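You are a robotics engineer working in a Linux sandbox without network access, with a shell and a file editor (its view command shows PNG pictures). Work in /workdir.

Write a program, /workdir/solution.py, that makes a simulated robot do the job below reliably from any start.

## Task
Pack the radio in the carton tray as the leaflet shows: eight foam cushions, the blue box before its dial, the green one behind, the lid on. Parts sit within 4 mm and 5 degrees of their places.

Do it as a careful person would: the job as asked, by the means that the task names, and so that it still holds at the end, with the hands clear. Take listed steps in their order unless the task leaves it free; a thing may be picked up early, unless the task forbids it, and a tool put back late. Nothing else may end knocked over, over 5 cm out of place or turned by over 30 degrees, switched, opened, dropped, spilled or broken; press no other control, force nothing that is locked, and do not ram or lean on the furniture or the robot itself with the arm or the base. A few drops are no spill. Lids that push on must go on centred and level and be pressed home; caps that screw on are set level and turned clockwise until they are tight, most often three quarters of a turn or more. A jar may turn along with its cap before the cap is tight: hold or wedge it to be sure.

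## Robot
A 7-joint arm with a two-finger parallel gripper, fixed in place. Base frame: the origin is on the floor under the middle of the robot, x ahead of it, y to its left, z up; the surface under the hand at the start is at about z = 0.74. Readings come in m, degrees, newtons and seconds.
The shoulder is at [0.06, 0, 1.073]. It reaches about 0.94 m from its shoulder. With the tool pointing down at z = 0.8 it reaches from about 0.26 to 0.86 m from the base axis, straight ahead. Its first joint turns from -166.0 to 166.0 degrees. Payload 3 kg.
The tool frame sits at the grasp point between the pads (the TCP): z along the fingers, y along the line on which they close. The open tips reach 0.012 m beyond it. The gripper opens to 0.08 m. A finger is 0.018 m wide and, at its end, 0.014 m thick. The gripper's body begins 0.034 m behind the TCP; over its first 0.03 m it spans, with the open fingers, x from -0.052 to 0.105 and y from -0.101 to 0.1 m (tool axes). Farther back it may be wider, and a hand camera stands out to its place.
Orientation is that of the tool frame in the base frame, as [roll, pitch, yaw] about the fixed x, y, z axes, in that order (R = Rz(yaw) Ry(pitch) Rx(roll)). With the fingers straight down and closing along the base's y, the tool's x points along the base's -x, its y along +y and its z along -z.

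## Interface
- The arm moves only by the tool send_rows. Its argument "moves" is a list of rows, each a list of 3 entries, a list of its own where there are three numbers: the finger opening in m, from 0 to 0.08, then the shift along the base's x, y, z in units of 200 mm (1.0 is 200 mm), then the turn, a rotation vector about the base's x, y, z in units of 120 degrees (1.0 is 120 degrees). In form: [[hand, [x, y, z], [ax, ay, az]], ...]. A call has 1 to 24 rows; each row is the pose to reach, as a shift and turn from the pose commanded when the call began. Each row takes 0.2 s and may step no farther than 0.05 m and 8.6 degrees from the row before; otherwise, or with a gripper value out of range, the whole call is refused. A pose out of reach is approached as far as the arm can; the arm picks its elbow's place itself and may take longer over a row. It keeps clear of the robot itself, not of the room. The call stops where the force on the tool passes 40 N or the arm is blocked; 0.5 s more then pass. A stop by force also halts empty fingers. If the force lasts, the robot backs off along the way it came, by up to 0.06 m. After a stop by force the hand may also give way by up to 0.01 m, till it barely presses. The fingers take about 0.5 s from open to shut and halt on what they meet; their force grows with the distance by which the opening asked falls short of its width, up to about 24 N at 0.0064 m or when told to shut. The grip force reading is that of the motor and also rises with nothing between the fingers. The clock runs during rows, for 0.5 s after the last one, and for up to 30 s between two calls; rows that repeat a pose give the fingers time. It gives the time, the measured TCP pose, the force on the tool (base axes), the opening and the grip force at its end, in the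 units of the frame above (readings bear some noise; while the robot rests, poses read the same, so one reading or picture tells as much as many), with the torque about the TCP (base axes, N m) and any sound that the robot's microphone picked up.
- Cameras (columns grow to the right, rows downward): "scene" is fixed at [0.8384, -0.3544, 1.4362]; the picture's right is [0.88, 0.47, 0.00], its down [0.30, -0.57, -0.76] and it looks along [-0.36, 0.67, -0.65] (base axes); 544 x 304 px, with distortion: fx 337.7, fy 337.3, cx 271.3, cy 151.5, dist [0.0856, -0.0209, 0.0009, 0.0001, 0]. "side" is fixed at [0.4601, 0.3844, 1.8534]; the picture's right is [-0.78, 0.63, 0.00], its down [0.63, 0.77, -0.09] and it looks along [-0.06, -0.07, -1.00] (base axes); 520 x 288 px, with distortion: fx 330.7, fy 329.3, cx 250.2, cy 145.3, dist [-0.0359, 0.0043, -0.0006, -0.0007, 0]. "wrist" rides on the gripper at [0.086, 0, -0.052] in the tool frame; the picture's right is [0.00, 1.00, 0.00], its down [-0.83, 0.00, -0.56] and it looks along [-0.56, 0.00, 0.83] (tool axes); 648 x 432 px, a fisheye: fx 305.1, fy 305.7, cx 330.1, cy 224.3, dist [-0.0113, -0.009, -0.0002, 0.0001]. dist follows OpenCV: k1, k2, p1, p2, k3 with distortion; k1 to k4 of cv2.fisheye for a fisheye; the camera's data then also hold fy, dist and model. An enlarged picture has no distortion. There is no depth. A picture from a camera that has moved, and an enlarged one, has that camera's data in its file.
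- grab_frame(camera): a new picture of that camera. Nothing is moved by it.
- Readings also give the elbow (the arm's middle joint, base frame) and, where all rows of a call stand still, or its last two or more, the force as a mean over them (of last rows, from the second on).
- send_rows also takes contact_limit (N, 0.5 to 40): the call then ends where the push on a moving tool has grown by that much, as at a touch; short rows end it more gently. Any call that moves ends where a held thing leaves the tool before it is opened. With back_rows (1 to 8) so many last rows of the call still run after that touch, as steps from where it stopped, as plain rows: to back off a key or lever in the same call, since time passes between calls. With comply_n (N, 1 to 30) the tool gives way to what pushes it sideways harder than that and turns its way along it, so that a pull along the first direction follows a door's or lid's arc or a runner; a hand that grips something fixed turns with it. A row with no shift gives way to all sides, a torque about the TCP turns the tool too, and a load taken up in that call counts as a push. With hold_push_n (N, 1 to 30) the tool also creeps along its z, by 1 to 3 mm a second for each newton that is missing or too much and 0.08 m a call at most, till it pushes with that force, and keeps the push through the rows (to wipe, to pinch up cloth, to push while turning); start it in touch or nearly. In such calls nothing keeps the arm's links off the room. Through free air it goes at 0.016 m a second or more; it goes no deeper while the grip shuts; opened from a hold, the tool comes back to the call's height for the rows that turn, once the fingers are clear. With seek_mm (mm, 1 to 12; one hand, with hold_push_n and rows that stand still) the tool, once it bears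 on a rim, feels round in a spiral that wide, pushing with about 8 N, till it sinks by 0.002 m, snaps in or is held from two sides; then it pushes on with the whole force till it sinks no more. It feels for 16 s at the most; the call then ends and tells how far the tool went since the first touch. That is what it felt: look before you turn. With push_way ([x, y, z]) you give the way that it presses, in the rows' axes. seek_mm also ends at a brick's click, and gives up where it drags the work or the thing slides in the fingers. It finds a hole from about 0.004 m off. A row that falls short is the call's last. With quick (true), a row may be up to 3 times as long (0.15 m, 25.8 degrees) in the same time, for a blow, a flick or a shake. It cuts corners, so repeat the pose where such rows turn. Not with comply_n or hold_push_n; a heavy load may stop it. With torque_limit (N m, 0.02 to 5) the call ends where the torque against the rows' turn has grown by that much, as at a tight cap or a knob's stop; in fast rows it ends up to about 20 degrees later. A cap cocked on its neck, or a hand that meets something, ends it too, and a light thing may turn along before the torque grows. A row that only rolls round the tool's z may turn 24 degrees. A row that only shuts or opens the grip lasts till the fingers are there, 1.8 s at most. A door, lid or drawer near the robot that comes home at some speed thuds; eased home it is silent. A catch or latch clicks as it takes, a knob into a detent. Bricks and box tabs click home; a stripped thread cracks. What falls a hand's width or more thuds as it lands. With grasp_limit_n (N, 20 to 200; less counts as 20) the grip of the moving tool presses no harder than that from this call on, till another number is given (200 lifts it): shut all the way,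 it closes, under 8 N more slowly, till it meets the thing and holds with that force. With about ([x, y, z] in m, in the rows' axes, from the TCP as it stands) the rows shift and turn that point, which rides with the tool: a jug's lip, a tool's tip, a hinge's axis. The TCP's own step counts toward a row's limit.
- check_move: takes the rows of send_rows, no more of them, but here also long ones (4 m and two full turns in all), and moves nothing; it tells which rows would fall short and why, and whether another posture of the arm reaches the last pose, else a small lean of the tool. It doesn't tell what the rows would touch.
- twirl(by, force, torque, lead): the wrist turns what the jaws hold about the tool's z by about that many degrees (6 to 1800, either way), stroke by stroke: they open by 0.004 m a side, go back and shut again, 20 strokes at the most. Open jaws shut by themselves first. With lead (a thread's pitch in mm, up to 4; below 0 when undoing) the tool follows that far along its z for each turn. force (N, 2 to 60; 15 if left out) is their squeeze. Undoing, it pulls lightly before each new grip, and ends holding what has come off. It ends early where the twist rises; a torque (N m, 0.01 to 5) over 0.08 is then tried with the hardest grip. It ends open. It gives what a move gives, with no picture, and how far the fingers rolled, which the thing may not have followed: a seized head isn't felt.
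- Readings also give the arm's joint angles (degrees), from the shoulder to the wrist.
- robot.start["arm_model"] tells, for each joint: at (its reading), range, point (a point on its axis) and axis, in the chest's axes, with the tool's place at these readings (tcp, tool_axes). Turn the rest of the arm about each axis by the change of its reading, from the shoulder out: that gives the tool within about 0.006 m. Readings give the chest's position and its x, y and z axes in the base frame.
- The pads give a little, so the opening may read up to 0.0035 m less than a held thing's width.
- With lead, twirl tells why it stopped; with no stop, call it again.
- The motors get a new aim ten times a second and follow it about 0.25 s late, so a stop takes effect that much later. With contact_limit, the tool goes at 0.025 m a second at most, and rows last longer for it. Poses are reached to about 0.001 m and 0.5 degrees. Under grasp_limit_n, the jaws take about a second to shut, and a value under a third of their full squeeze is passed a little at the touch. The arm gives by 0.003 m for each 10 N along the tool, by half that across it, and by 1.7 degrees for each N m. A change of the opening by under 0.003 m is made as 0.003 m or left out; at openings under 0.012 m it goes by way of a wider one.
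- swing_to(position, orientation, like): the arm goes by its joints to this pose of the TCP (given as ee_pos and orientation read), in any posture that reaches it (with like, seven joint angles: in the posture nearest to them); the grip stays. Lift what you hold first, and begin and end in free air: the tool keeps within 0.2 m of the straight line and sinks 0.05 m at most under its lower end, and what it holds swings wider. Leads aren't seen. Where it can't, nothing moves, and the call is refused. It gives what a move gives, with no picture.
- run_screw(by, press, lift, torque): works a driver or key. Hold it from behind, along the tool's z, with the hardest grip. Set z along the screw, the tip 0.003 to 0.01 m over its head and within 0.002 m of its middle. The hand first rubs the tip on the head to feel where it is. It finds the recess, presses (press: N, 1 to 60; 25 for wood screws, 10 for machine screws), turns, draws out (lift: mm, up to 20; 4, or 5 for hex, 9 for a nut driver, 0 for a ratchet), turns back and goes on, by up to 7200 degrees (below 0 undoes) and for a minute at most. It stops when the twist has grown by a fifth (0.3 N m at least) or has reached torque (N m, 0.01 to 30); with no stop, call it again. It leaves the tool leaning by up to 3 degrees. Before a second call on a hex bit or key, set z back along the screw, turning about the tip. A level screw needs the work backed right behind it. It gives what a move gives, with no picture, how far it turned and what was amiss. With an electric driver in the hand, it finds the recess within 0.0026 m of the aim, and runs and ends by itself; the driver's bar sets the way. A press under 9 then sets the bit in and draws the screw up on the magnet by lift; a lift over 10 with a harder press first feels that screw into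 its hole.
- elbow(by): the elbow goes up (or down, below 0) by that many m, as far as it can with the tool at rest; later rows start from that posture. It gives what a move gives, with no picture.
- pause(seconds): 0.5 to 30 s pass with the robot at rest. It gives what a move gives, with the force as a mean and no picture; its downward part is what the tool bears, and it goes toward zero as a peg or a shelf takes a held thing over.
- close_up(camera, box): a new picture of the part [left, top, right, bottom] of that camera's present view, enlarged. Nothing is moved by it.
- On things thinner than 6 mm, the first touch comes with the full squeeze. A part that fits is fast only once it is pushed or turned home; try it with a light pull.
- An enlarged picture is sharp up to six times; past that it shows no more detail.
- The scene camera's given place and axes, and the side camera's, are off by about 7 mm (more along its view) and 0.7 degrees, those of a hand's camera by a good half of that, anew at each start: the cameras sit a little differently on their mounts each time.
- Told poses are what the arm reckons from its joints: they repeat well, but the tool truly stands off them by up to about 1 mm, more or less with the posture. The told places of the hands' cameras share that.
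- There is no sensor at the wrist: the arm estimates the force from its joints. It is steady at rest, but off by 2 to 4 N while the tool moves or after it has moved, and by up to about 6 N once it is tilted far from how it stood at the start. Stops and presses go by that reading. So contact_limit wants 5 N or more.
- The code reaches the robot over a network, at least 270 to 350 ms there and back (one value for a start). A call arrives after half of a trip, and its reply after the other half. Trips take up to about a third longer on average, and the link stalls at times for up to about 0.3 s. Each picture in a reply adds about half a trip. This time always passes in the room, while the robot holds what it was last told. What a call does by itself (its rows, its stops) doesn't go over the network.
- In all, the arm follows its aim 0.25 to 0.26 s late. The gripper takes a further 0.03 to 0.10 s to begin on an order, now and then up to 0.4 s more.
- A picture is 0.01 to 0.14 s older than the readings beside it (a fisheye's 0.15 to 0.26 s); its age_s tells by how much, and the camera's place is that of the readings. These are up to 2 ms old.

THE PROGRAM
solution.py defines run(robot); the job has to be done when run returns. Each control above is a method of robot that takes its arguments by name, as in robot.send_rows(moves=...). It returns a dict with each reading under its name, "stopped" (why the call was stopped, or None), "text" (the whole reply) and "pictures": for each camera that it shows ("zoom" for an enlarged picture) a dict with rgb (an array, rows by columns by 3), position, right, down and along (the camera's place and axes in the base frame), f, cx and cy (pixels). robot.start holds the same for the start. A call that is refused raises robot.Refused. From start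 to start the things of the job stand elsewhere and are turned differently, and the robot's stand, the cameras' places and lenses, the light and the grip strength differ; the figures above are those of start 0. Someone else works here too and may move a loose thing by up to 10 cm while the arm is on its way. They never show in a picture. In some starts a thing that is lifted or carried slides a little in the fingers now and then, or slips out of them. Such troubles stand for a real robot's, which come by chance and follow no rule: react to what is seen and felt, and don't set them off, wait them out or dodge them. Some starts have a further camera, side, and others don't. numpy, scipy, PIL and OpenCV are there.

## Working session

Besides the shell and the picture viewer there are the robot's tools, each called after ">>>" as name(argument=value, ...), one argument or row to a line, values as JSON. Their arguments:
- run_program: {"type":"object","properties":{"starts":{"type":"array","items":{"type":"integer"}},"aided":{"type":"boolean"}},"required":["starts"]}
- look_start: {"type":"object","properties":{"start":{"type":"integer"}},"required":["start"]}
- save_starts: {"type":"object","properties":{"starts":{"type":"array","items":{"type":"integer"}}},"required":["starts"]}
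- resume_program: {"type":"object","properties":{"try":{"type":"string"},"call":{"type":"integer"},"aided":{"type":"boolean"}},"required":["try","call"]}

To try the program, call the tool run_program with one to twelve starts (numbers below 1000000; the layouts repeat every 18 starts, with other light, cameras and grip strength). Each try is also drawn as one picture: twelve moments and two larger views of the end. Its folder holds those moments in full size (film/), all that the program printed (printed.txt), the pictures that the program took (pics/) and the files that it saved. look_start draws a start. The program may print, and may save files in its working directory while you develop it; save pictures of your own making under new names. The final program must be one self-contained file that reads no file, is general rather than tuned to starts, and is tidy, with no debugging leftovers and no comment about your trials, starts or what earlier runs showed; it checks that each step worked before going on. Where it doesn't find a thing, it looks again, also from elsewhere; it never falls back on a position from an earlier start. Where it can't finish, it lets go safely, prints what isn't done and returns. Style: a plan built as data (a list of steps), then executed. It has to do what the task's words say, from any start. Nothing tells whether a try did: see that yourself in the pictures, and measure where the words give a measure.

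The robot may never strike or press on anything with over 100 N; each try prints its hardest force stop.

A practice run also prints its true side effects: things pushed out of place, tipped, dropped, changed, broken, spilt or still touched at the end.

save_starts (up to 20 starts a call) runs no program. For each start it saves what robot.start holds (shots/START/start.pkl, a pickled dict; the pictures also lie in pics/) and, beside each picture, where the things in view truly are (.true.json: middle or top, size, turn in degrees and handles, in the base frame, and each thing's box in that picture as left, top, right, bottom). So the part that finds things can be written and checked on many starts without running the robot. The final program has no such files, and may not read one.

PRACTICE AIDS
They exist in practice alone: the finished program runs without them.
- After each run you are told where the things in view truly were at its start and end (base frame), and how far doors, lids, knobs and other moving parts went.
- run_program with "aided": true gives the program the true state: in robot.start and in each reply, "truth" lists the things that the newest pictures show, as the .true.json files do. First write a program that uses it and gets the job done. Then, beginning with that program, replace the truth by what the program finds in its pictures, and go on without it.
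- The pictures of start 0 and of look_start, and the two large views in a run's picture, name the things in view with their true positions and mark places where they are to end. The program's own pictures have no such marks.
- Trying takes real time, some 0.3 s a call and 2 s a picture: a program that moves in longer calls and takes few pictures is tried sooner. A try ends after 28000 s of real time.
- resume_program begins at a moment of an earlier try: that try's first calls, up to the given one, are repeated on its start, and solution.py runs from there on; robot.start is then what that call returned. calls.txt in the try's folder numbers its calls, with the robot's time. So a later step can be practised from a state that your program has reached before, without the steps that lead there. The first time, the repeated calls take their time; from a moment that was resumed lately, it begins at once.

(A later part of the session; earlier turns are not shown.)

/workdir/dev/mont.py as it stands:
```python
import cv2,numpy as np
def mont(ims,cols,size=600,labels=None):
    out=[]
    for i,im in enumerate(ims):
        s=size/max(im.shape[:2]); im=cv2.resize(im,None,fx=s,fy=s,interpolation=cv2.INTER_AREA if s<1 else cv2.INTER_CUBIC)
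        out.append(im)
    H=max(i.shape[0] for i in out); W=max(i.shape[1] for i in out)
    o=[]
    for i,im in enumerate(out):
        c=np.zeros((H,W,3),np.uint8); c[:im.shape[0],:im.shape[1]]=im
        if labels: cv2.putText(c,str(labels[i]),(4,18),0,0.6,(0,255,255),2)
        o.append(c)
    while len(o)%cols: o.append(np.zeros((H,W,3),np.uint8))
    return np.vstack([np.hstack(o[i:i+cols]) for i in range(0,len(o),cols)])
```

View /workdir/runs/090_start3008/film.png

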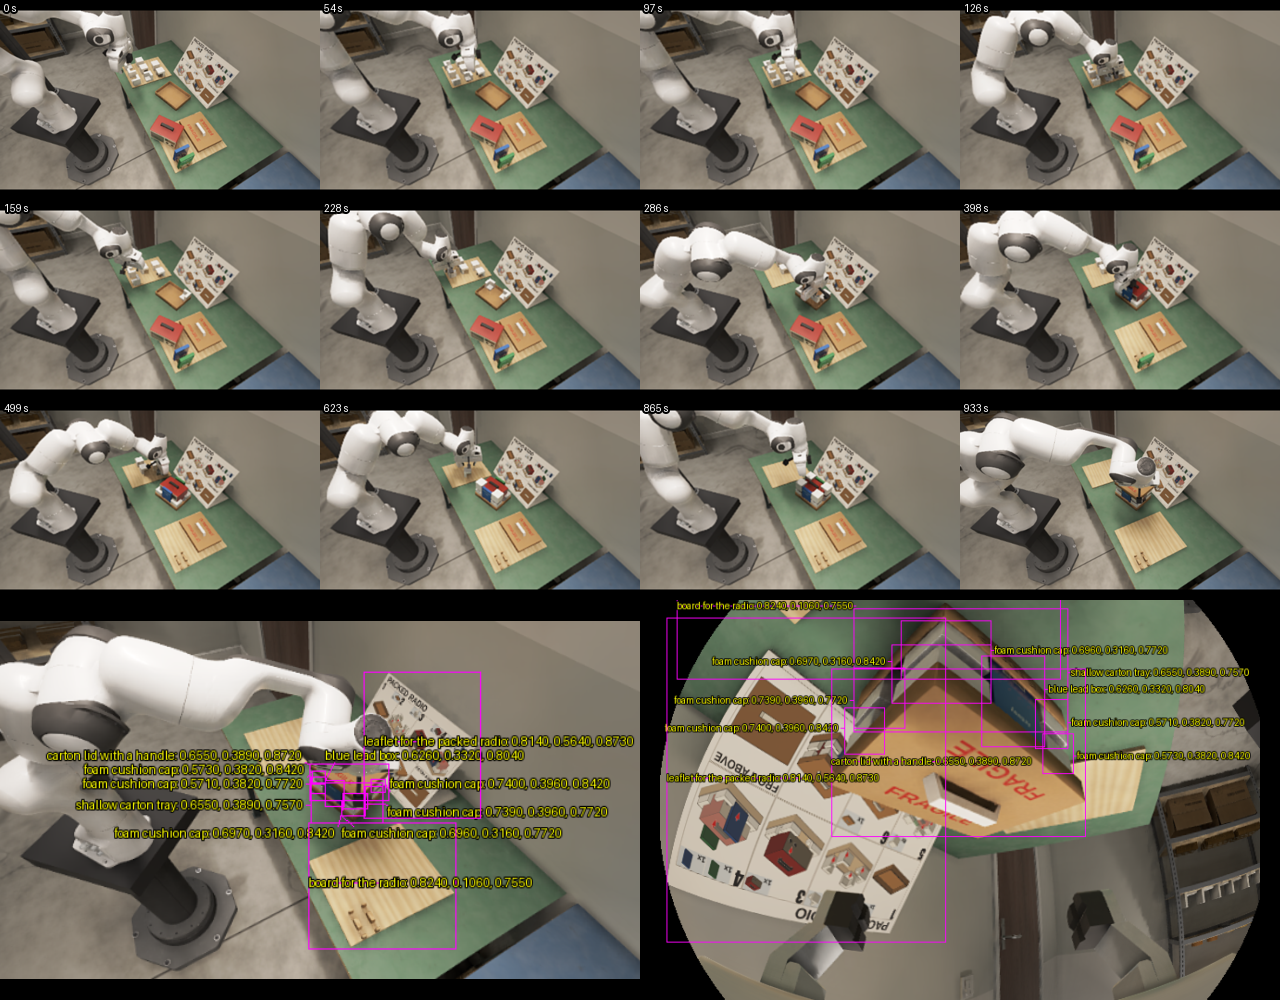

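>>> run_program(
  starts=[3018,3019,3020,3021,3022,3023,40003,51234,77777,123456,500001,987654],
)

```text
start 3018: the program ran to its end; ended at 751 s after 338 calls; force stops 0; side effects: none; picture: runs/091_start3018/film.png
truly, at the start (base frame, m): shallow carton tray middle [0.493, 0.34, 0.757], turned -48.0 degrees; foam cushion cap middle [0.128, 0.546, 0.777], turned -59.0 degrees; foam cushion cap middle [0.176, 0.468, 0.777], turned 31.0 degrees; foam cushion cap middle [0.224, 0.389, 0.777], turned 121.0 degrees; foam cushion cap middle [0.31, 0.441, 0.777], turned -149.0 degrees; foam cushion cap middle [0.262, 0.52, 0.777], turned 163.0 degrees; foam cushion cap middle [0.214, 0.598, 0.777], turned -103.0 degrees; foam cushion cap middle [0.347, 0.572, 0.777], turned -11.0 degrees; foam cushion cap middle [0.395, 0.493, 0.777], turned 76.0 degrees; red table radio middle [0.601, 0.068, 0.802], turned -55.0 degrees; blue lead box middle [0.668, -0.029, 0.811], turned 35.0 degrees; green aerial box middle [0.693, -0.066, 0.811], turned 35.0 degrees; carton lid with a handle middle [0.771, 0.139, 0.773], turned -55.0 degrees; board for the radio middle [0.715, 0.088, 0.755], turned -55.0 degrees
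truly, at the end (base frame, m): shallow carton tray middle [0.494, 0.339, 0.757], turned -47.0 degrees; foam cushion cap middle [0.509, 0.256, 0.772], turned 43.0 degrees; foam cushion cap middle [0.412, 0.36, 0.772], turned -47.0 degrees; foam cushion cap middle [0.48, 0.422, 0.772], turned -137.0 degrees; foam cushion cap middle [0.575, 0.318, 0.772], turned 133.0 degrees; foam cushion cap middle [0.414, 0.359, 0.842], turned 6.0 degrees; foam cushion cap middle [0.509, 0.256, 0.842], turned 88.0 degrees; foam cushion cap middle [0.48, 0.421, 0.842], turned -93.0 degrees; foam cushion cap middle [0.576, 0.317, 0.842], turned 170.0 degrees; red table radio middle [0.495, 0.338, 0.815], turned 133.0 degrees; blue lead box middle [0.542, 0.381, 0.804], turned 133.0 degrees; green aerial box middle [0.447, 0.294, 0.804], turned 133.0 degrees; carton lid with a handle middle [0.494, 0.338, 0.872], turned 133.0 degrees; board for foam cushions middle [0.279, 0.53, 0.744], turned -59.0 degrees; leaflet for the packed radio middle [0.703, 0.534, 0.873], turned -45.0 degrees

start 3019: the program ran to its end; ended at 848 s after 366 calls; force stops 0; side effects: none; picture: runs/091_start3019/film.png
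truly, at the start (base frame, m): shallow carton tray middle [0.537, 0.369, 0.757], turned 61.0 degrees; foam cushion cap middle [0.102, 0.6, 0.777], turned -43.0 degrees; foam cushion cap middle [0.17, 0.538, 0.777], turned 47.0 degrees; foam cushion cap middle [0.237, 0.475, 0.777], turned 137.0 degrees; foam cushion cap middle [0.305, 0.548, 0.777], turned -133.0 degrees; foam cushion cap middle [0.238, 0.611, 0.777], turned 179.0 degrees; foam cushion cap middle [0.17, 0.674, 0.777], turned -87.0 degrees; foam cushion cap middle [0.306, 0.684, 0.777], turned 5.0 degrees; foam cushion cap middle [0.373, 0.622, 0.777], turned 91.0 degrees; red table radio middle [0.593, 0.109, 0.802], turned 125.0 degrees; blue lead box middle [0.695, 0.009, 0.811], turned 44.0 degrees; green aerial box middle [0.725, -0.023, 0.811], turned 44.0 degrees; carton lid with a handle middle [0.769, 0.191, 0.773], turned -46.0 degrees; board for the radio middle [0.722, 0.132, 0.755], turned -46.0 degrees
truly, at the end (base frame, m): shallow carton tray middle [0.537, 0.368, 0.757], turned 62.0 degrees; foam cushion cap middle [0.464, 0.327, 0.772], turned -28.0 degrees; foam cushion cap middle [0.53, 0.452, 0.772], turned -118.0 degrees; foam cushion cap middle [0.611, 0.409, 0.772], turned 152.0 degrees; foam cushion cap middle [0.544, 0.284, 0.772], turned 62.0 degrees; foam cushion cap middle [0.465, 0.327, 0.842], turned 24.0 degrees; foam cushion cap middle [0.61, 0.409, 0.842], turned -170.0 degrees; foam cushion cap middle [0.545, 0.284, 0.842], turned 117.0 degrees; foam cushion cap middle [0.53, 0.451, 0.842], turned -77.0 degrees; red table radio middle [0.537, 0.368, 0.815], turned -118.0 degrees; blue lead box middle [0.48, 0.398, 0.804], turned 62.0 degrees; green aerial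 box middle [0.593, 0.338, 0.804], turned 62.0 degrees; carton lid with a handle middle [0.537, 0.367, 0.872], turned 62.0 degrees; board for the radio middle [0.722, 0.132, 0.755], turned -46.0 degrees; leaflet for the packed radio middle [0.714, 0.571, 0.873], turned -47.0 degrees

start 3020: the program ran to its end; ended at 738 s after 338 calls; force stops 0; side effects: none; picture: runs/091_start3020/film.png
truly, at the start (base frame, m): shallow carton tray middle [0.512, 0.435, 0.757], turned 136.0 degrees; foam cushion cap middle [0.089, 0.585, 0.777], turned -38.0 degrees; foam cushion cap middle [0.161, 0.528, 0.777], turned 52.0 degrees; foam cushion cap middle [0.234, 0.472, 0.777], turned 142.0 degrees; foam cushion cap middle [0.296, 0.55, 0.777], turned -128.0 degrees; foam cushion cap middle [0.223, 0.607, 0.777], turned -176.0 degrees; foam cushion cap middle [0.15, 0.664, 0.777], turned -82.0 degrees; foam cushion cap middle [0.284, 0.686, 0.777], turned 10.0 degrees; foam cushion cap middle [0.357, 0.629, 0.777], turned 96.0 degrees; red table radio middle [0.571, 0.156, 0.802], turned -50.0 degrees; blue lead box middle [0.647, 0.065, 0.811], turned 40.0 degrees; green aerial box middle [0.676, 0.032, 0.811], turned 40.0 degrees; carton lid with a handle middle [0.734, 0.243, 0.773], turned -50.0 degrees; board for the radio middle [0.683, 0.187, 0.755], turned -50.0 degrees
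truly, at the end (base frame, m): shallow carton tray middle [0.51, 0.436, 0.757], turned 137.0 degrees; foam cushion cap middle [0.531, 0.355, 0.772], turned 47.0 degrees; foam cushion cap middle [0.427, 0.451, 0.772], turned -43.0 degrees; foam cushion cap middle [0.489, 0.518, 0.772], turned -133.0 degrees; foam cushion cap middle [0.593, 0.422, 0.772], turned 137.0 degrees; foam cushion cap middle [0.429, 0.451, 0.842], turned 4.0 degrees; foam cushion cap middle [0.532, 0.356, 0.842], turned 94.0 degrees; foam cushion cap middle [0.49, 0.517, 0.842], turned -90.0 degrees; foam cushion cap middle [0.594, 0.422, 0.842], turned -179.0 degrees; red table radio middle [0.511, 0.436, 0.815], turned 137.0 degrees; blue lead box middle [0.554, 0.483, 0.804], turned 137.0 degrees; green aerial box middle [0.466, 0.389, 0.804], turned 137.0 degrees; carton lid with a handle middle [0.51, 0.436, 0.872], turned 137.0 degrees; board for foam cushions middle [0.235, 0.623, 0.744], turned -38.0 degrees; leaflet for the packed radio middle [0.691, 0.611, 0.873], turned -48.0 degrees; board for the radio middle [0.683, 0.187, 0.755], turned -50.0 degrees

start 3021: the program ran to its end; ended at 807 s after 360 calls; force stops 0; side effects: none; picture: runs/091_start3021/film.png
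truly, at the start (base frame, m): shallow carton tray middle [0.718, 0.01, 0.757], turned -72.0 degrees; foam cushion cap middle [0.599, 0.414, 0.777], turned -89.0 degrees; foam cushion cap middle [0.601, 0.322, 0.777], turned 1.0 degrees; foam cushion cap middle [0.602, 0.23, 0.777], turned 91.0 degrees; foam cushion cap middle [0.702, 0.231, 0.777], turned -179.0 degrees; foam cushion cap middle [0.701, 0.323, 0.777], turned 133.0 degrees; foam cushion cap middle [0.699, 0.415, 0.777], turned -133.0 degrees; foam cushion cap middle [0.801, 0.325, 0.777], turned -41.0 degrees; foam cushion cap middle [0.802, 0.233, 0.777], turned 45.0 degrees; red table radio middle [0.613, -0.24, 0.802], turned 66.0 degrees; blue lead box middle [0.607, -0.414, 0.811], turned -2.0 degrees; green aerial box middle [0.605, -0.458, 0.811], turned -2.0 degrees; carton lid with a handle middle [0.789, -0.34, 0.773], turned -92.0 degrees; board for foam cushions middle [0.721, 0.324, 0.744], turned -89.0 degrees
truly, at the end (base frame, m): shallow carton tray middle [0.718, 0.009, 0.757], turned -71.0 degrees; foam cushion cap middle [0.698, -0.073, 0.772], turned 19.0 degrees; foam cushion cap middle [0.651, 0.061, 0.772], turned -71.0 degrees; foam cushion cap middle [0.738, 0.091, 0.772], turned -161.0 degrees; foam cushion cap middle [0.784, -0.043, 0.772], turned 109.0 degrees; foam cushion cap middle [0.699, -0.073, 0.842], turned 61.0 degrees; foam cushion cap middle [0.737, 0.089, 0.842], turned -48.0 degrees; foam cushion cap middle [0.784, -0.044, 0.842], turned 134.0 degrees; foam cushion cap middle [0.652, 0.059, 0.842], turned -20.0 degrees; red table radio middle [0.718, 0.008, 0.815], turned -71.0 degrees; blue lead box middle [0.657, -0.013, 0.804], turned -70.0 degrees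; green aerial box middle [0.779, 0.029, 0.804], turned -71.0 degrees; carton lid with a handle middle [0.717, 0.008, 0.872], turned -71.0 degrees; board for the radio middle [0.714, -0.348, 0.755], turned -92.0 degrees; leaflet for the packed radio middle [1.015, -0.116, 0.873], turned -89.0 degrees

start 3022: the program ran to its end; ended at 897 s after 387 calls; force stops 0; side effects: none; picture: runs/091_start3022/film.png
truly, at the start (base frame, m): shallow carton tray middle [0.633, 0.4, 0.757], turned -44.0 degrees; foam cushion cap middle [0.286, 0.572, 0.777], turned -51.0 degrees; foam cushion cap middle [0.344, 0.5, 0.777], turned 39.0 degrees; foam cushion cap middle [0.402, 0.429, 0.777], turned 129.0 degrees; foam cushion cap middle [0.479, 0.492, 0.777], turned -141.0 degrees; foam cushion cap middle [0.421, 0.564, 0.777], turned 171.0 degrees; foam cushion cap middle [0.363, 0.635, 0.777], turned -95.0 degrees; foam cushion cap middle [0.499, 0.627, 0.777], turned -3.0 degrees; foam cushion cap middle [0.557, 0.555, 0.777], turned 83.0 degrees; red table radio middle [0.706, 0.138, 0.802], turned -27.0 degrees; blue lead box middle [0.827, 0.042, 0.811], turned 45.0 degrees; green aerial box middle [0.858, 0.011, 0.811], turned 45.0 degrees; carton lid with a handle middle [0.898, 0.226, 0.773], turned -45.0 degrees; board for foam cushions middle [0.437, 0.576, 0.744], turned -51.0 degrees
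truly, at the end (base frame, m): shallow carton tray middle [0.632, 0.398, 0.757], turned -44.0 degrees; foam cushion cap middle [0.651, 0.316, 0.772], turned 46.0 degrees; foam cushion cap middle [0.549, 0.414, 0.772], turned -44.0 degrees; foam cushion cap middle [0.612, 0.48, 0.772], turned -134.0 degrees; foam cushion cap middle [0.715, 0.382, 0.772], turned 136.0 degrees; foam cushion cap middle [0.549, 0.413, 0.842], turned 6.0 degrees; foam cushion cap middle [0.651, 0.316, 0.842], turned 82.0 degrees; foam cushion cap middle [0.612, 0.479, 0.842], turned -77.0 degrees; foam cushion cap middle [0.713, 0.382, 0.842], turned 175.0 degrees; red table radio middle [0.631, 0.398, 0.815], turned 136.0 degrees; blue lead box middle [0.675, 0.445, 0.804], turned 136.0 degrees; green aerial box middle [0.585, 0.351, 0.804], turned 136.0 degrees; carton lid with a handle middle [0.629, 0.398, 0.872], turned 137.0 degrees; board for the radio middle [0.852, 0.166, 0.755], turned -45.0 degrees; leaflet for the packed radio middle [0.845, 0.607, 0.873], turned -44.0 degrees; board for foam cushions middle [0.435, 0.577, 0.744], turned -51.0 degrees

start 3023: the program ran to its end; ended at 777 s after 341 calls; force stops 0; side effects: none; picture: runs/091_start3023/film.png
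truly, at the start (base frame, m): shallow carton tray middle [0.521, 0.489, 0.757], turned -9.0 degrees; foam cushion cap middle [0.106, 0.692, 0.777], turned -53.0 degrees; foam cushion cap middle [0.161, 0.618, 0.777], turned 37.0 degrees; foam cushion cap middle [0.216, 0.545, 0.777], turned 127.0 degrees; foam cushion cap middle [0.296, 0.605, 0.777], turned -143.0 degrees; foam cushion cap middle [0.241, 0.678, 0.777], turned 169.0 degrees; foam cushion cap middle [0.186, 0.752, 0.777], turned -97.0 degrees; foam cushion cap middle [0.321, 0.738, 0.777], turned -5.0 degrees; foam cushion cap middle [0.376, 0.665, 0.777], turned 81.0 degrees; red table radio middle [0.588, 0.209, 0.802], turned -53.0 degrees; blue lead box middle [0.659, 0.114, 0.811], turned 37.0 degrees; green aerial box middle [0.685, 0.079, 0.811], turned 37.0 degrees; carton lid with a handle middle [0.755, 0.285, 0.773], turned -53.0 degrees
truly, at the end (base frame, m): shallow carton tray middle [0.521, 0.49, 0.757], turned -8.0 degrees; foam cushion cap middle [0.584, 0.434, 0.772], turned 82.0 degrees; foam cushion cap middle [0.444, 0.454, 0.772], turned -8.0 degrees; foam cushion cap middle [0.457, 0.545, 0.772], turned -98.0 degrees; foam cushion cap middle [0.597, 0.524, 0.772], turned 172.0 degrees; foam cushion cap middle [0.446, 0.455, 0.842], turned 43.0 degrees; foam cushion cap middle [0.585, 0.434, 0.842], turned 128.0 degrees; foam cushion cap middle [0.459, 0.544, 0.842], turned -53.0 degrees; foam cushion cap middle [0.598, 0.524, 0.842], turned -151.0 degrees; red table radio middle [0.522, 0.489, 0.815], turned 172.0 degrees; blue lead box middle [0.53, 0.552, 0.804], turned -8.0 degrees; green aerial box middle [0.511, 0.425, 0.804], turned -8.0 degrees; carton lid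 with a handle middle [0.521, 0.489, 0.872], turned 172.0 degrees; board for the radio middle [0.701, 0.233, 0.755], turned -53.0 degrees; leaflet for the packed radio middle [0.716, 0.665, 0.873], turned -44.0 degrees

start 40003: the program ran to its end; ended at 807 s after 359 calls; force stops 0; side effects: none; picture: runs/091_start40003/film.png
truly, at the start (base frame, m): shallow carton tray middle [0.612, 0.395, 0.757], turned 29.0 degrees; foam cushion cap middle [0.258, 0.552, 0.777], turned -37.0 degrees; foam cushion cap middle [0.332, 0.496, 0.777], turned 53.0 degrees; foam cushion cap middle [0.405, 0.441, 0.777], turned 143.0 degrees; foam cushion cap middle [0.465, 0.52, 0.777], turned -127.0 degrees; foam cushion cap middle [0.392, 0.576, 0.777], turned -175.0 degrees; foam cushion cap middle [0.319, 0.631, 0.777], turned -81.0 degrees; foam cushion cap middle [0.452, 0.655, 0.777], turned 11.0 degrees; foam cushion cap middle [0.526, 0.6, 0.777], turned 97.0 degrees; red table radio middle [0.766, 0.1, 0.802], turned -50.0 degrees; blue lead box middle [0.842, 0.01, 0.811], turned 40.0 degrees; green aerial box middle [0.87, -0.024, 0.811], turned 40.0 degrees; carton lid with a handle middle [0.927, 0.187, 0.773], turned -50.0 degrees
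truly, at the end (base frame, m): shallow carton tray middle [0.611, 0.395, 0.757], turned 29.0 degrees; foam cushion cap middle [0.526, 0.401, 0.772], turned -61.0 degrees; foam cushion cap middle [0.65, 0.469, 0.772], turned -151.0 degrees; foam cushion cap middle [0.571, 0.32, 0.772], turned 29.0 degrees; foam cushion cap middle [0.695, 0.389, 0.772], turned 119.0 degrees; foam cushion cap middle [0.694, 0.39, 0.842], turned 176.0 degrees; foam cushion cap middle [0.527, 0.401, 0.842], turned -23.0 degrees; foam cushion cap middle [0.651, 0.47, 0.842], turned -97.0 degrees; foam cushion cap middle [0.571, 0.322, 0.842], turned 60.0 degrees; red table radio middle [0.611, 0.396, 0.815], turned 29.0 degrees; blue lead box middle [0.642, 0.339, 0.804], turned 29.0 degrees; green aerial box middle [0.579, 0.452, 0.804], turned 29.0 degrees; carton lid with a handle middle [0.609, 0.395, 0.872], turned 29.0 degrees; board for foam cushions middle [0.404, 0.592, 0.744], turned -37.0 degrees

start 51234: the program ran to its end; ended at 835 s after 369 calls; force stops 0; side effects: none; picture: runs/091_start51234/film.png
truly, at the start (base frame, m): shallow carton tray middle [0.46, 0.366, 0.757], turned -88.0 degrees; foam cushion cap middle [0.093, 0.628, 0.777], turned -49.0 degrees; foam cushion cap middle [0.153, 0.559, 0.777], turned 41.0 degrees; foam cushion cap middle [0.213, 0.49, 0.777], turned 131.0 degrees; foam cushion cap middle [0.289, 0.555, 0.777], turned -139.0 degrees; foam cushion cap middle [0.228, 0.625, 0.777], turned 173.0 degrees; foam cushion cap middle [0.168, 0.694, 0.777], turned -93.0 degrees; foam cushion cap middle [0.304, 0.69, 0.777], turned -1.0 degrees; foam cushion cap middle [0.364, 0.621, 0.777], turned 85.0 degrees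; red table radio middle [0.59, 0.133, 0.802], turned -61.0 degrees; blue lead box middle [0.677, 0.034, 0.811], turned 39.0 degrees; green aerial box middle [0.704, 0.0, 0.811], turned 39.0 degrees; carton lid with a handle middle [0.766, 0.21, 0.773], turned -51.0 degrees; board for the radio middle [0.714, 0.155, 0.755], turned -51.0 degrees
truly, at the end (base frame, m): shallow carton tray middle [0.459, 0.364, 0.757], turned -87.0 degrees; foam cushion cap middle [0.416, 0.291, 0.772], turned 3.0 degrees; foam cushion cap middle [0.411, 0.432, 0.772], turned -87.0 degrees; foam cushion cap middle [0.502, 0.436, 0.772], turned -177.0 degrees; foam cushion cap middle [0.508, 0.295, 0.772], turned 93.0 degrees; foam cushion cap middle [0.418, 0.291, 0.842], turned 67.0 degrees; foam cushion cap middle [0.503, 0.436, 0.842], turned -146.0 degrees; foam cushion cap middle [0.509, 0.295, 0.842], turned 148.0 degrees; foam cushion cap middle [0.412, 0.433, 0.842], turned -61.0 degrees; red table radio middle [0.46, 0.364, 0.815], turned -87.0 degrees; blue lead box middle [0.396, 0.36, 0.804], turned 92.0 degrees; green aerial box middle [0.524, 0.366, 0.804], turned 92.0 degrees; carton lid with a handle middle [0.462, 0.363, 0.872], turned 92.0 degrees; board for the radio middle [0.714, 0.155, 0.755], turned -51.0 degrees; leaflet for the packed radio middle [0.679, 0.624, 0.873], turned -45.0 degrees

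start 77777: the program ran to its end; ended at 946 s after 408 calls; force stops 0; side effects: none; picture: runs/091_start77777/film.png
truly, at the start (base frame, m): shallow carton tray middle [0.521, 0.489, 0.757], turned -9.0 degrees; foam cushion cap middle [0.106, 0.692, 0.777], turned -53.0 degrees; foam cushion cap middle [0.161, 0.618, 0.777], turned 37.0 degrees; foam cushion cap middle [0.216, 0.545, 0.777], turned 127.0 degrees; foam cushion cap middle [0.296, 0.605, 0.777], turned -143.0 degrees; foam cushion cap middle [0.241, 0.678, 0.777], turned 169.0 degrees; foam cushion cap middle [0.186, 0.752, 0.777], turned -97.0 degrees; foam cushion cap middle [0.321, 0.738, 0.777], turned -5.0 degrees; foam cushion cap middle [0.376, 0.665, 0.777], turned 81.0 degrees; red table radio middle [0.588, 0.209, 0.802], turned -53.0 degrees; blue lead box middle [0.659, 0.114, 0.811], turned 37.0 degrees; green aerial box middle [0.685, 0.079, 0.811], turned 37.0 degrees; carton lid with a handle middle [0.755, 0.285, 0.773], turned -53.0 degrees
truly, at the end (base frame, m): shallow carton tray middle [0.521, 0.489, 0.757], turned -8.0 degrees; foam cushion cap middle [0.584, 0.433, 0.772], turned 82.0 degrees; foam cushion cap middle [0.444, 0.454, 0.772], turned -8.0 degrees; foam cushion cap middle [0.458, 0.545, 0.772], turned -98.0 degrees; foam cushion cap middle [0.598, 0.524, 0.772], turned 172.0 degrees; foam cushion cap middle [0.599, 0.523, 0.842], turned -149.0 degrees; foam cushion cap middle [0.459, 0.544, 0.842], turned -53.0 degrees; foam cushion cap middle [0.585, 0.434, 0.842], turned 127.0 degrees; foam cushion cap middle [0.446, 0.454, 0.842], turned 41.0 degrees; red table radio middle [0.522, 0.489, 0.815], turned -9.0 degrees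; blue lead box middle [0.512, 0.425, 0.804], turned -8.0 degrees; green aerial box middle [0.53, 0.551, 0.804], turned -8.0 degrees; carton lid with a handle middle [0.522, 0.488, 0.872], turned 171.0 degrees; board for the radio middle [0.701, 0.233, 0.755], turned -53.0 degrees; leaflet for the packed radio middle [0.716, 0.665, 0.873], turned -44.0 degrees

start 123456: the program ran to its end; ended at 1124 s after 461 calls; force stops 0; side effects: none; picture: runs/091_start123456/film.png
truly, at the start (base frame, m): shallow carton tray middle [0.493, 0.34, 0.757], turned -48.0 degrees; foam cushion cap middle [0.128, 0.546, 0.777], turned -59.0 degrees; foam cushion cap middle [0.176, 0.468, 0.777], turned 31.0 degrees; foam cushion cap middle [0.224, 0.389, 0.777], turned 121.0 degrees; foam cushion cap middle [0.31, 0.441, 0.777], turned -149.0 degrees; foam cushion cap middle [0.262, 0.52, 0.777], turned 163.0 degrees; foam cushion cap middle [0.214, 0.598, 0.777], turned -103.0 degrees; foam cushion cap middle [0.347, 0.572, 0.777], turned -11.0 degrees; foam cushion cap middle [0.395, 0.493, 0.777], turned 76.0 degrees; red table radio middle [0.601, 0.068, 0.802], turned -55.0 degrees; blue lead box middle [0.668, -0.029, 0.811], turned 35.0 degrees; green aerial box middle [0.693, -0.066, 0.811], turned 35.0 degrees; carton lid with a handle middle [0.771, 0.139, 0.773], turned -55.0 degrees; board for foam cushions middle [0.279, 0.53, 0.744], turned -59.0 degrees; leaflet for the packed radio middle [0.703, 0.534, 0.873], turned -45.0 degrees
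truly, at the end (base frame, m): shallow carton tray middle [0.496, 0.342, 0.757], turned -47.0 degrees; foam cushion cap middle [0.414, 0.364, 0.772], turned -47.0 degrees; foam cushion cap middle [0.482, 0.426, 0.772], turned -137.0 degrees; foam cushion cap middle [0.416, 0.365, 0.842], turned -13.0 degrees; foam cushion cap middle [0.578, 0.321, 0.772], turned 133.0 degrees; foam cushion cap middle [0.483, 0.426, 0.842], turned -94.0 degrees; foam cushion cap middle [0.511, 0.26, 0.842], turned 93.0 degrees; foam cushion cap middle [0.578, 0.321, 0.842], turned -174.0 degrees; foam cushion cap middle [0.51, 0.259, 0.772], turned 43.0 degrees; red table radio middle [0.497, 0.343, 0.815], turned 132.0 degrees; blue lead box middle [0.545, 0.385, 0.804], turned 132.0 degrees; green aerial box middle [0.448, 0.299, 0.804], turned 132.0 degrees; carton lid with a handle middle [0.495, 0.344, 0.872], turned 132.0 degrees; board for foam cushions middle [0.278, 0.53, 0.744], turned -59.0 degrees; leaflet for the packed radio middle [0.703, 0.534, 0.873], turned -45.0 degrees

start 500001: the program ran to its end; ended at 813 s after 359 calls; force stops 0; side effects: none; picture: runs/091_start500001/film.png
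truly, at the start (base frame, m): shallow carton tray middle [0.718, 0.01, 0.757], turned -72.0 degrees; foam cushion cap middle [0.599, 0.414, 0.777], turned -89.0 degrees; foam cushion cap middle [0.601, 0.322, 0.777], turned 1.0 degrees; foam cushion cap middle [0.602, 0.23, 0.777], turned 91.0 degrees; foam cushion cap middle [0.702, 0.231, 0.777], turned -179.0 degrees; foam cushion cap middle [0.701, 0.323, 0.777], turned 133.0 degrees; foam cushion cap middle [0.699, 0.415, 0.777], turned -133.0 degrees; foam cushion cap middle [0.801, 0.325, 0.777], turned -41.0 degrees; foam cushion cap middle [0.802, 0.233, 0.777], turned 45.0 degrees; red table radio middle [0.613, -0.24, 0.802], turned 66.0 degrees; blue lead box middle [0.607, -0.414, 0.811], turned -2.0 degrees; green aerial box middle [0.605, -0.458, 0.811], turned -2.0 degrees; carton lid with a handle middle [0.789, -0.34, 0.773], turned -92.0 degrees
truly, at the end (base frame, m): shallow carton tray middle [0.719, 0.008, 0.757], turned -71.0 degrees; foam cushion cap middle [0.698, -0.073, 0.772], turned 19.0 degrees; foam cushion cap middle [0.653, 0.061, 0.772], turned -71.0 degrees; foam cushion cap middle [0.74, 0.09, 0.772], turned -161.0 degrees; foam cushion cap middle [0.785, -0.044, 0.772], turned 109.0 degrees; foam cushion cap middle [0.7, -0.073, 0.842], turned 80.0 degrees; foam cushion cap middle [0.741, 0.089, 0.842], turned -128.0 degrees; foam cushion cap middle [0.787, -0.045, 0.842], turned 161.0 degrees; foam cushion cap middle [0.655, 0.06, 0.842], turned -39.0 degrees; red table radio middle [0.72, 0.008, 0.815], turned -71.0 degrees; blue lead box middle [0.658, -0.012, 0.804], turned -71.0 degrees; green aerial box middle [0.779, 0.028, 0.804], turned -72.0 degrees; carton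 lid with a handle middle [0.721, 0.009, 0.872], turned -71.0 degrees; board for the radio middle [0.714, -0.348, 0.755], turned -92.0 degrees; leaflet for the packed radio middle [1.015, -0.116, 0.873], turned -89.0 degrees

start 987654: the program ran to its end; ended at 771 s after 338 calls; force stops 0; side effects: none; picture: runs/091_start987654/film.png
truly, at the start (base frame, m): shallow carton tray middle [0.493, 0.34, 0.757], turned -48.0 degrees; foam cushion cap middle [0.128, 0.546, 0.777], turned -59.0 degrees; foam cushion cap middle [0.176, 0.468, 0.777], turned 31.0 degrees; foam cushion cap middle [0.224, 0.389, 0.777], turned 121.0 degrees; foam cushion cap middle [0.31, 0.441, 0.777], turned -149.0 degrees; foam cushion cap middle [0.262, 0.52, 0.777], turned 163.0 degrees; foam cushion cap middle [0.214, 0.598, 0.777], turned -103.0 degrees; foam cushion cap middle [0.347, 0.572, 0.777], turned -11.0 degrees; foam cushion cap middle [0.395, 0.493, 0.777], turned 76.0 degrees; red table radio middle [0.601, 0.068, 0.802], turned -55.0 degrees; blue lead box middle [0.668, -0.029, 0.811], turned 35.0 degrees; green aerial box middle [0.693, -0.066, 0.811], turned 35.0 degrees; carton lid with a handle middle [0.771, 0.139, 0.773], turned -55.0 degrees; board for foam cushions middle [0.279, 0.53, 0.744], turned -59.0 degrees
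truly, at the end (base frame, m): shallow carton tray middle [0.492, 0.34, 0.757], turned -46.0 degrees; foam cushion cap middle [0.508, 0.258, 0.772], turned 44.0 degrees; foam cushion cap middle [0.41, 0.36, 0.772], turned -46.0 degrees; foam cushion cap middle [0.477, 0.423, 0.772], turned -137.0 degrees; foam cushion cap middle [0.574, 0.32, 0.772], turned 133.0 degrees; foam cushion cap middle [0.412, 0.36, 0.842], turned -4.0 degrees; foam cushion cap middle [0.509, 0.258, 0.842], turned 93.0 degrees; foam cushion cap middle [0.478, 0.422, 0.842], turned -96.0 degrees; foam cushion cap middle [0.574, 0.321, 0.842], turned -178.0 degrees; red table radio middle [0.493, 0.34, 0.815], turned 133.0 degrees; blue lead box middle [0.539, 0.385, 0.804], turned 133.0 degrees; green aerial box middle [0.445, 0.296, 0.804], turned 134.0 degrees; carton lid with a handle middle [0.492, 0.34, 0.872], turned 133.0 degrees; board for foam cushions middle [0.279, 0.53, 0.744], turned -59.0 degrees; leaflet for the packed radio middle [0.703, 0.534, 0.873], turned -45.0 degrees
```

```bash
cd /workdir; md5sum solution.py; ls runs | tail -30; cat /tmp/ends2.py; cat /tmp/pm.py; ls runs/091_start123456 | head; wc -l runs/091_start123456/calls.txt
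```

```text
73717178679308e841f8cdb4bc0c262c  solution.py
087_start2043
087_start2044
087_start2045
087_start2048
088_start2002
089_start2002
090_start3006
090_start3007
090_start3008
090_start3009
090_start3010
090_start3011
090_start3012
090_start3013
090_start3014
090_start3015
090_start3016
090_start3017
091_start123456
091_start3018
091_start3019
091_start3020
091_start3021
091_start3022
091_start3023
091_start40003
091_start500001
091_start51234
091_start77777
091_start987654
import numpy as np
# tray, lows, highs, radio, blue, green, lid : x y yaw
D={
3006:[(509,379,83),[(455,314,-7),(472,455,-97),(563,444,173),(546,304,83)],[(473,454),(457,315),(563,443),(547,304)],(510,379,83),(573,373,83),(445,388,83),(510,379,83)],
3007:[(515,423,-24),[(560,352,66),(432,410,-24),(469,494,-114),(598,435,156)],[(561,352),(471,493),(599,434),(433,411)],(515,423,-25),(488,364,-25),(541,481,-25),(515,422,-25)],
3008:[(655,389,-28),[(696,316,62),(571,382,-28),(614,462,-118),(739,396,152)],[(740,396),(615,462),(697,316),(573,382)],(656,389,-28),(626,332,-28),(686,445,-28),(655,389,-28)],
3009:[(474,514,-110),[(407,463,-20),(456,596,-110),(542,565,160),(493,432,70)],[(457,595),(409,463),(542,565),(494,432)],(475,513,70),(535,489,70),(414,535,70),(474,513,70)],
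3010:[(580,497,-44),[(600,415,46),(498,513,-44),(561,579,-134),(663,481,136)],[(600,415),(562,578),(663,480),(499,513)],(581,497,-44),(536,450,136),(626,541,136),(581,497,136)],
3011:[(568,311,-24),[(615,241,66),(485,298,-23),(522,382,-114),(651,325,156)],[(615,241),(522,380),(651,324),(486,297)],(569,311,-24),(541,252,-24),(593,369,-24),(568,310,-23)],
3012:[(459,365,-88),[(416,292,2),(411,434,-88),(502,437,-178),(508,296,92)],[(416,294),(502,437),(507,297),(412,434)],(459,365,-88),(394,363,92),(523,367,92),(458,363,92)],
3013:[(611,395,29),[(526,401,-61),(650,470,-151),(571,321,29),(695,390,119)],[(695,391),(526,401),(651,469),(571,322)],(610,396,29),(643,339,29),(579,453,29),(610,394,29)],
3014:[(523,368,126),[(527,284,36),(444,399,-54),(519,452,-144),(601,338,126)],[(446,399),(528,285),(519,452),(601,338)],(524,369,126),(575,404,126),(471,329,126),(523,367,126)],
3015:[(616,341,52),[(536,313,-38),(624,425,-128),(609,257,52),(696,368,142)],[(696,368),(538,312),(624,423),(609,257)],(617,340,52),(668,301,52),(566,382,52),(615,340,52)],
3016:[(600,341,86),[(549,273,-4),(559,415,-94),(650,408,176),(641,267,86)],[(550,274),(650,408),(641,268),(560,414)],(600,341,-94),(535,344,86),(664,337,86),(599,339,86)],
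3017:[(462,462,106),[(436,382,16),(398,518,-74),(525,407,106),(486,543,-164)],[(437,384),(487,544),(524,408),(399,520)],(461,463,-74),(400,446,105),(524,479,106),(461,463,-74)]}
for k,(t,lo,hi,r,b,g,l) in D.items():
    def loc(p,f):
        a=np.radians(f[2]); return np.array([[np.cos(a),np.sin(a)],[-np.sin(a),np.cos(a)]])@(np.array(p[:2])-f[:2])
    e=lambda p,goal: np.linalg.norm(abs(loc(p,t))-goal)
    yaw=max(abs((p[2]-t[2]+45)%90-45) for p in [*lo,r,b,g,l])
    print(k,'low %.1f high %.1f radio %.1f blue %.1f green %.1f lid %.1f yaw %d'%(max(e(p,(71,46)) for p in lo),max(e(p,(71,46)) for p in hi),e(r,(0,0)),e(b,(0,65)),e(g,(0,65)),e(l,(0,0)),yaw),'blue at dial:',loc(b,r)[1]<0)
import sys,glob,os,cv2
sys.path.insert(0,'/workdir/dev')
from mont import mont
run,a,b,out=sys.argv[1],int(sys.argv[2]),int(sys.argv[3]),sys.argv[4]
fs=[f for f in sorted(glob.glob(f'/workdir/runs/{run}/pics/*_wrist.png')) if a<=int(os.path.basename(f)[:3])<=b]
cv2.imwrite(out,mont([cv2.imread(f) for f in fs],int(sys.argv[5]) if len(sys.argv)>5 else 6,int(sys.argv[6]) if len(sys.argv)>6 else 260,[os.path.basename(f)[:3] for f in fs])); print(len(fs))
calls.txt
film
film.png
pics
printed.txt
solution.py
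461 runs/091_start123456/calls.txt
```

```bash
cd /workdir; for r in 091_start123456 091_start77777 091_start3022 090_start3008 090_start3015 090_start3016; do echo $r; ls runs/$r/pics/*_wrist.png | wc -l; done; head -40 runs/091_start123456/calls.txt | cut -c1-220; wc -l solution.py
```

```text
091_start123456
130
091_start77777
114
091_start3022
107
090_start3008
114
090_start3015
106
090_start3016
101
1 1.2 s send_rows
2 3.8 s swing_to
3 4.2 s grab_frame
4 7.1 s swing_to
5 7.6 s grab_frame
6 10.9 s swing_to
7 11.4 s grab_frame
8 13.6 s swing_to
9 14.0 s grab_frame
10 16.8 s swing_to
11 17.2 s grab_frame
12 19.6 s swing_to
13 20.1 s grab_frame
14 56.0 s send_rows
15 57.1 s send_rows
16 57.5 s grab_frame
17 62.3 s send_rows
18 62.6 s grab_frame
19 66.2 s send_rows
20 66.5 s grab_frame
21 70.4 s send_rows
22 70.8 s grab_frame
23 74.9 s send_rows
24 75.3 s grab_frame
25 79.4 s send_rows
26 79.8 s grab_frame
27 83.5 s send_rows
28 84.0 s grab_frame
29 89.1 s send_rows
30 90.7 s send_rows
31 91.1 s grab_frame
32 94.5 s send_rows
33 94.9 s grab_frame
34 99.9 s send_rows
35 100.3 s grab_frame
36 105.2 s send_rows
37 105.6 s grab_frame
38 109.9 s send_rows
39 110.3 s grab_frame
40 116.2 s send_rows
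1528 solution.py
```

```bash
cd /workdir; cat solution.py | sed -n 1,60p; grep -n "^def \|^class \|    def " solution.py
```

```text
"""Packs the radio in its carton tray: cushions, radio, boxes, cushions, lid.

Every part is found in the wrist camera's pictures by fitting the edges of a block model to it.
Poses are 4 x 4 matrices; lengths are in metres and angles in radians.
"""
import functools
import itertools
from collections import Counter, namedtuple
from dataclasses import dataclass

import cv2
import numpy as np
from numpy.linalg import inv, norm
from scipy.optimize import least_squares
from scipy.spatial.transform import Rotation

MM = 0.001
DEG = np.pi / 180
TABLE_Z = 0.74


class Trouble(Exception):
    """The job can't be finished."""


class Dropped(Exception):
    """The held part has left the fingers."""


# ---------------------------------------------------------------- geometry

def pose(shift=(0, 0, 0), turn=(0, 0, 0)):
    matrix = np.eye(4)
    matrix[:3, :3] = Rotation.from_rotvec(turn).as_matrix()
    matrix[:3, 3] = shift
    return matrix


def upright(x, y, z, yaw=0.0):
    return pose((x, y, z), (0, 0, yaw))


def raised(frame, height):
    return pose((0, 0, height)) @ frame


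def levelled(frame, height):
    return upright(*frame[:2, 3], height, yaw_of(frame))


def motion(frame, change):
    """What a change along the frame's axes (shift, turn and a stretch along y) does in the base frame."""
    return frame @ pose(change[:3], change[3:6]) @ np.diag([1, 1 + change[6], 1, 1]) @ inv(frame)


def apply(frame, points):
    return np.asarray(points) @ frame[:3, :3].T + frame[:3, 3]


def turn_of(frame):
22:class Trouble(Exception):
26:class Dropped(Exception):
32:def pose(shift=(0, 0, 0), turn=(0, 0, 0)):
39:def upright(x, y, z, yaw=0.0):
43:def raised(frame, height):
47:def levelled(frame, height):
51:def motion(frame, change):
56:def apply(frame, points):
60:def turn_of(frame):
64:def yaw_of(frame):
68:def lean_of(frame):
72:def wrap(angle, period=2 * np.pi):
76:def unit(vectors):
80:def corners_of(blocks):
84:def block(x0, x1, y0, y1, z0, z1):
89:def slab(length, width, z0, z1):
93:def inside(points, blocks):
98:def blocked(points, eye, blocks):
113:def edges_of(blocks, spacing):
130:class Shape:
137:    def __init__(self, name, body, colour, rounding=0.4, period=180, trim=(), soft=False):
154:def cushion(plate, walls, period):
159:def box(name, colour):
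167:def tray_body(length, width, wall, floor, height):
192:class Part:
197:    def middle(self):
201:    def top(self):
205:    def outline(self):
208:    def spans(self, points, margin):
213:def moved(parts, move):
217:def stances(part, shape):
227:def touches(points, parts, aside, above):
233:def finger_blocks(opening):
253:def freedom(shift, turn, stretch=1e-5):
258:def sample(image, pixels):
264:def doubled(normals):
269:def hue_of(rgb):
274:def likeness(rgb, shape):
280:def grain_of(rgb):
287:def told_pose(picture):
292:class View:
298:    def __init__(self, picture, opening, mount, skew, gains=1):
311:    def project(self, points, camera=None):
316:    def ahead(self, level):
321:    def shows(self, points, parts=()):
331:    def edges(self, part, everything):
348:def white_balance(view):
356:class Sight:
364:    def agreement(self, blur=BLURS[-1], shifts=0):
368:    def snapped(self, reach):
384:    def shifts(self, move, camera=None):
387:    def misfit(self, move, camera=None):
391:def sights_of(views, parts, others):
398:def best_change(errors, spread, first):
400:    def costs(scaled):
407:def search(sights, spread, frame):
423:def judge(views, parts, others):
438:def evidence(found):
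443:def fit(views, parts, others, spread, frame=None):
459:def fit_warily(views, parts, others, spreads, frame):
465:def guises(part):
472:def recognise(views, part, others, spread):
479:def spot(view, shape, count, ground):
516:def likely_middles(views, shape, others, random):
535:def spot_fallen(views, shape, others, count):
539:    def scores(tries, blur):
570:def calibrate(views, tray):
581:    def errors(change):
596:def tool_at(position, heading, pitch=0.0):
601:def bearing(position):
605:def towards(azimuth):
609:def around(azimuth, radius, height):
613:def wrist_turn(tool):
618:def wrist_of(tool):
632:def reachable(tool, nearest=0.28):
640:def waypoints(start, goal, step):
654:class Arm:
660:    def __init__(self, robot):
668:    def read(self, reply):
676:    def send(self, poses, openings=None, **options):
690:    def move(self, *goals, step=0.04, touch=None):
710:    def swing(self, goal):
721:    def wipe(self, shift, push):
727:    def set_fingers(self, opening, **options):
757:def finger_points(opening):
761:def is_clear(tools, opening, obstacles, aside, above, load=()):
770:def collides(part, others):
772:    def enters(first, second):
779:class Scene:
782:    def __init__(self, robot, shapes):
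792:    def standing(self, *but):
795:    def obstacles(self, *but):
798:    def is_on_pack(self, part):
801:    def missing(self):
804:    def go_high(self, goal):
810:    def can_pass(self, tools, obstacles, aside):
814:    def overpass(self, goal):
822:    def travel(self, goal):
828:    def carry(self, goal):
837:    def look(self):
841:    def look_at(self, target, distance, headings, pitches=(0, -10, -20, -30)):
850:    def look_round(self, target, distance, yaw, pitches=(-10, -20, 0, -30)):
859:    def missing_shapes(self):
863:    def adopt(self, fits, views):
872:    def discover_level(self, views, ground, allowed=lambda part: True):
879:    def discover(self, views):
889:    def survey(self):
900:    def search_round(self, place, guesses=()):
908:    def inspect(self, part):
922:    def locate(self, name, order=lambda part: 0):
931:    def begin(self):
947:    def depth(self, point):
952:    def take(self, part, taken, width):
962:    def let_go(self):
971:    def squashed(self):
976:    def see_held(self, views):
985:    def see_group(self, views, group, spreads, least=GOOD_SCORE):
998:    def look_round_pack(self, distance, turn, pitches):
1002:    def see_pack(self, pitch):
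1011:    def find_pack(self):
1059:def grip_pose(hold, flip, pitch):
1065:def backed_off(tool, distance):
1070:def awkwardness(tools):
1076:def has_room(tool, hold, obstacles):
1083:def ways_to_take(part, shape, others, holds=HOLDS, pitches=PITCHES):
1092:def ways_to_lift(part, shape, others):
1097:def ways_to_press(part, others):
1108:def ways_to_push(part, way, depth, obstacles, turns=(0, 180)):
1122:def way_to(part, places, others):
1133:class Packer:
1134:    def __init__(self, robot, shapes):
1142:    def packed(self, shape):
1145:    def seat_pose(self, seat, offset=(0, 0, 0)):
1149:    def is_in_the_way(self, part):
1153:    def choose(self, part, seat, others):
1155:        def ends(choice):
1162:    def free_places(self, shape, others):
1171:    def transfer(self, part, choice, new):
1175:    def rearrange(self, part, seat):
1189:    def shoves(self, part, others):
1201:    def drag(self, part, others):
1217:    def push(self, part, others):
1232:    def pick(self, part, choice):
1254:    def hook_on(self, seat):
1264:    def lower(self, seat, hold):
1269:        def tool_for(height):
1288:    def settle(self, seat, hold):
1292:        def tool_for(along, across):
1308:    def set_down(self, place):
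1317:    def put_back(self, hold):
1326:    def seat_error(self, part, seat):
1331:    def is_seated(self, seat, views):
1345:    def review(self):
1360:    def take_off(self, part):
1370:    def next_part(self, seat):
1372:        def order(part):
1379:    def note_seated(self, seat):
1383:    def fill(self, seat):
1402:    def pack(self, seat):
1417:    def proud_sides(self, part, seat):
1424:    def proud_seats(self):
1427:    def push_home(self, part, seat):
1443:    def tuck(self):
1448:    def find_tray(self):
1451:    def find_dial(self):
1468:    def has_tray(self):
1471:    def knows_dial(self):
1474:    def is_tight(self):
1477:    def is_filled(self, seat):
1480:    def withdraw(self):
1496:def packing(name, *seat):
1515:def run(robot):
```

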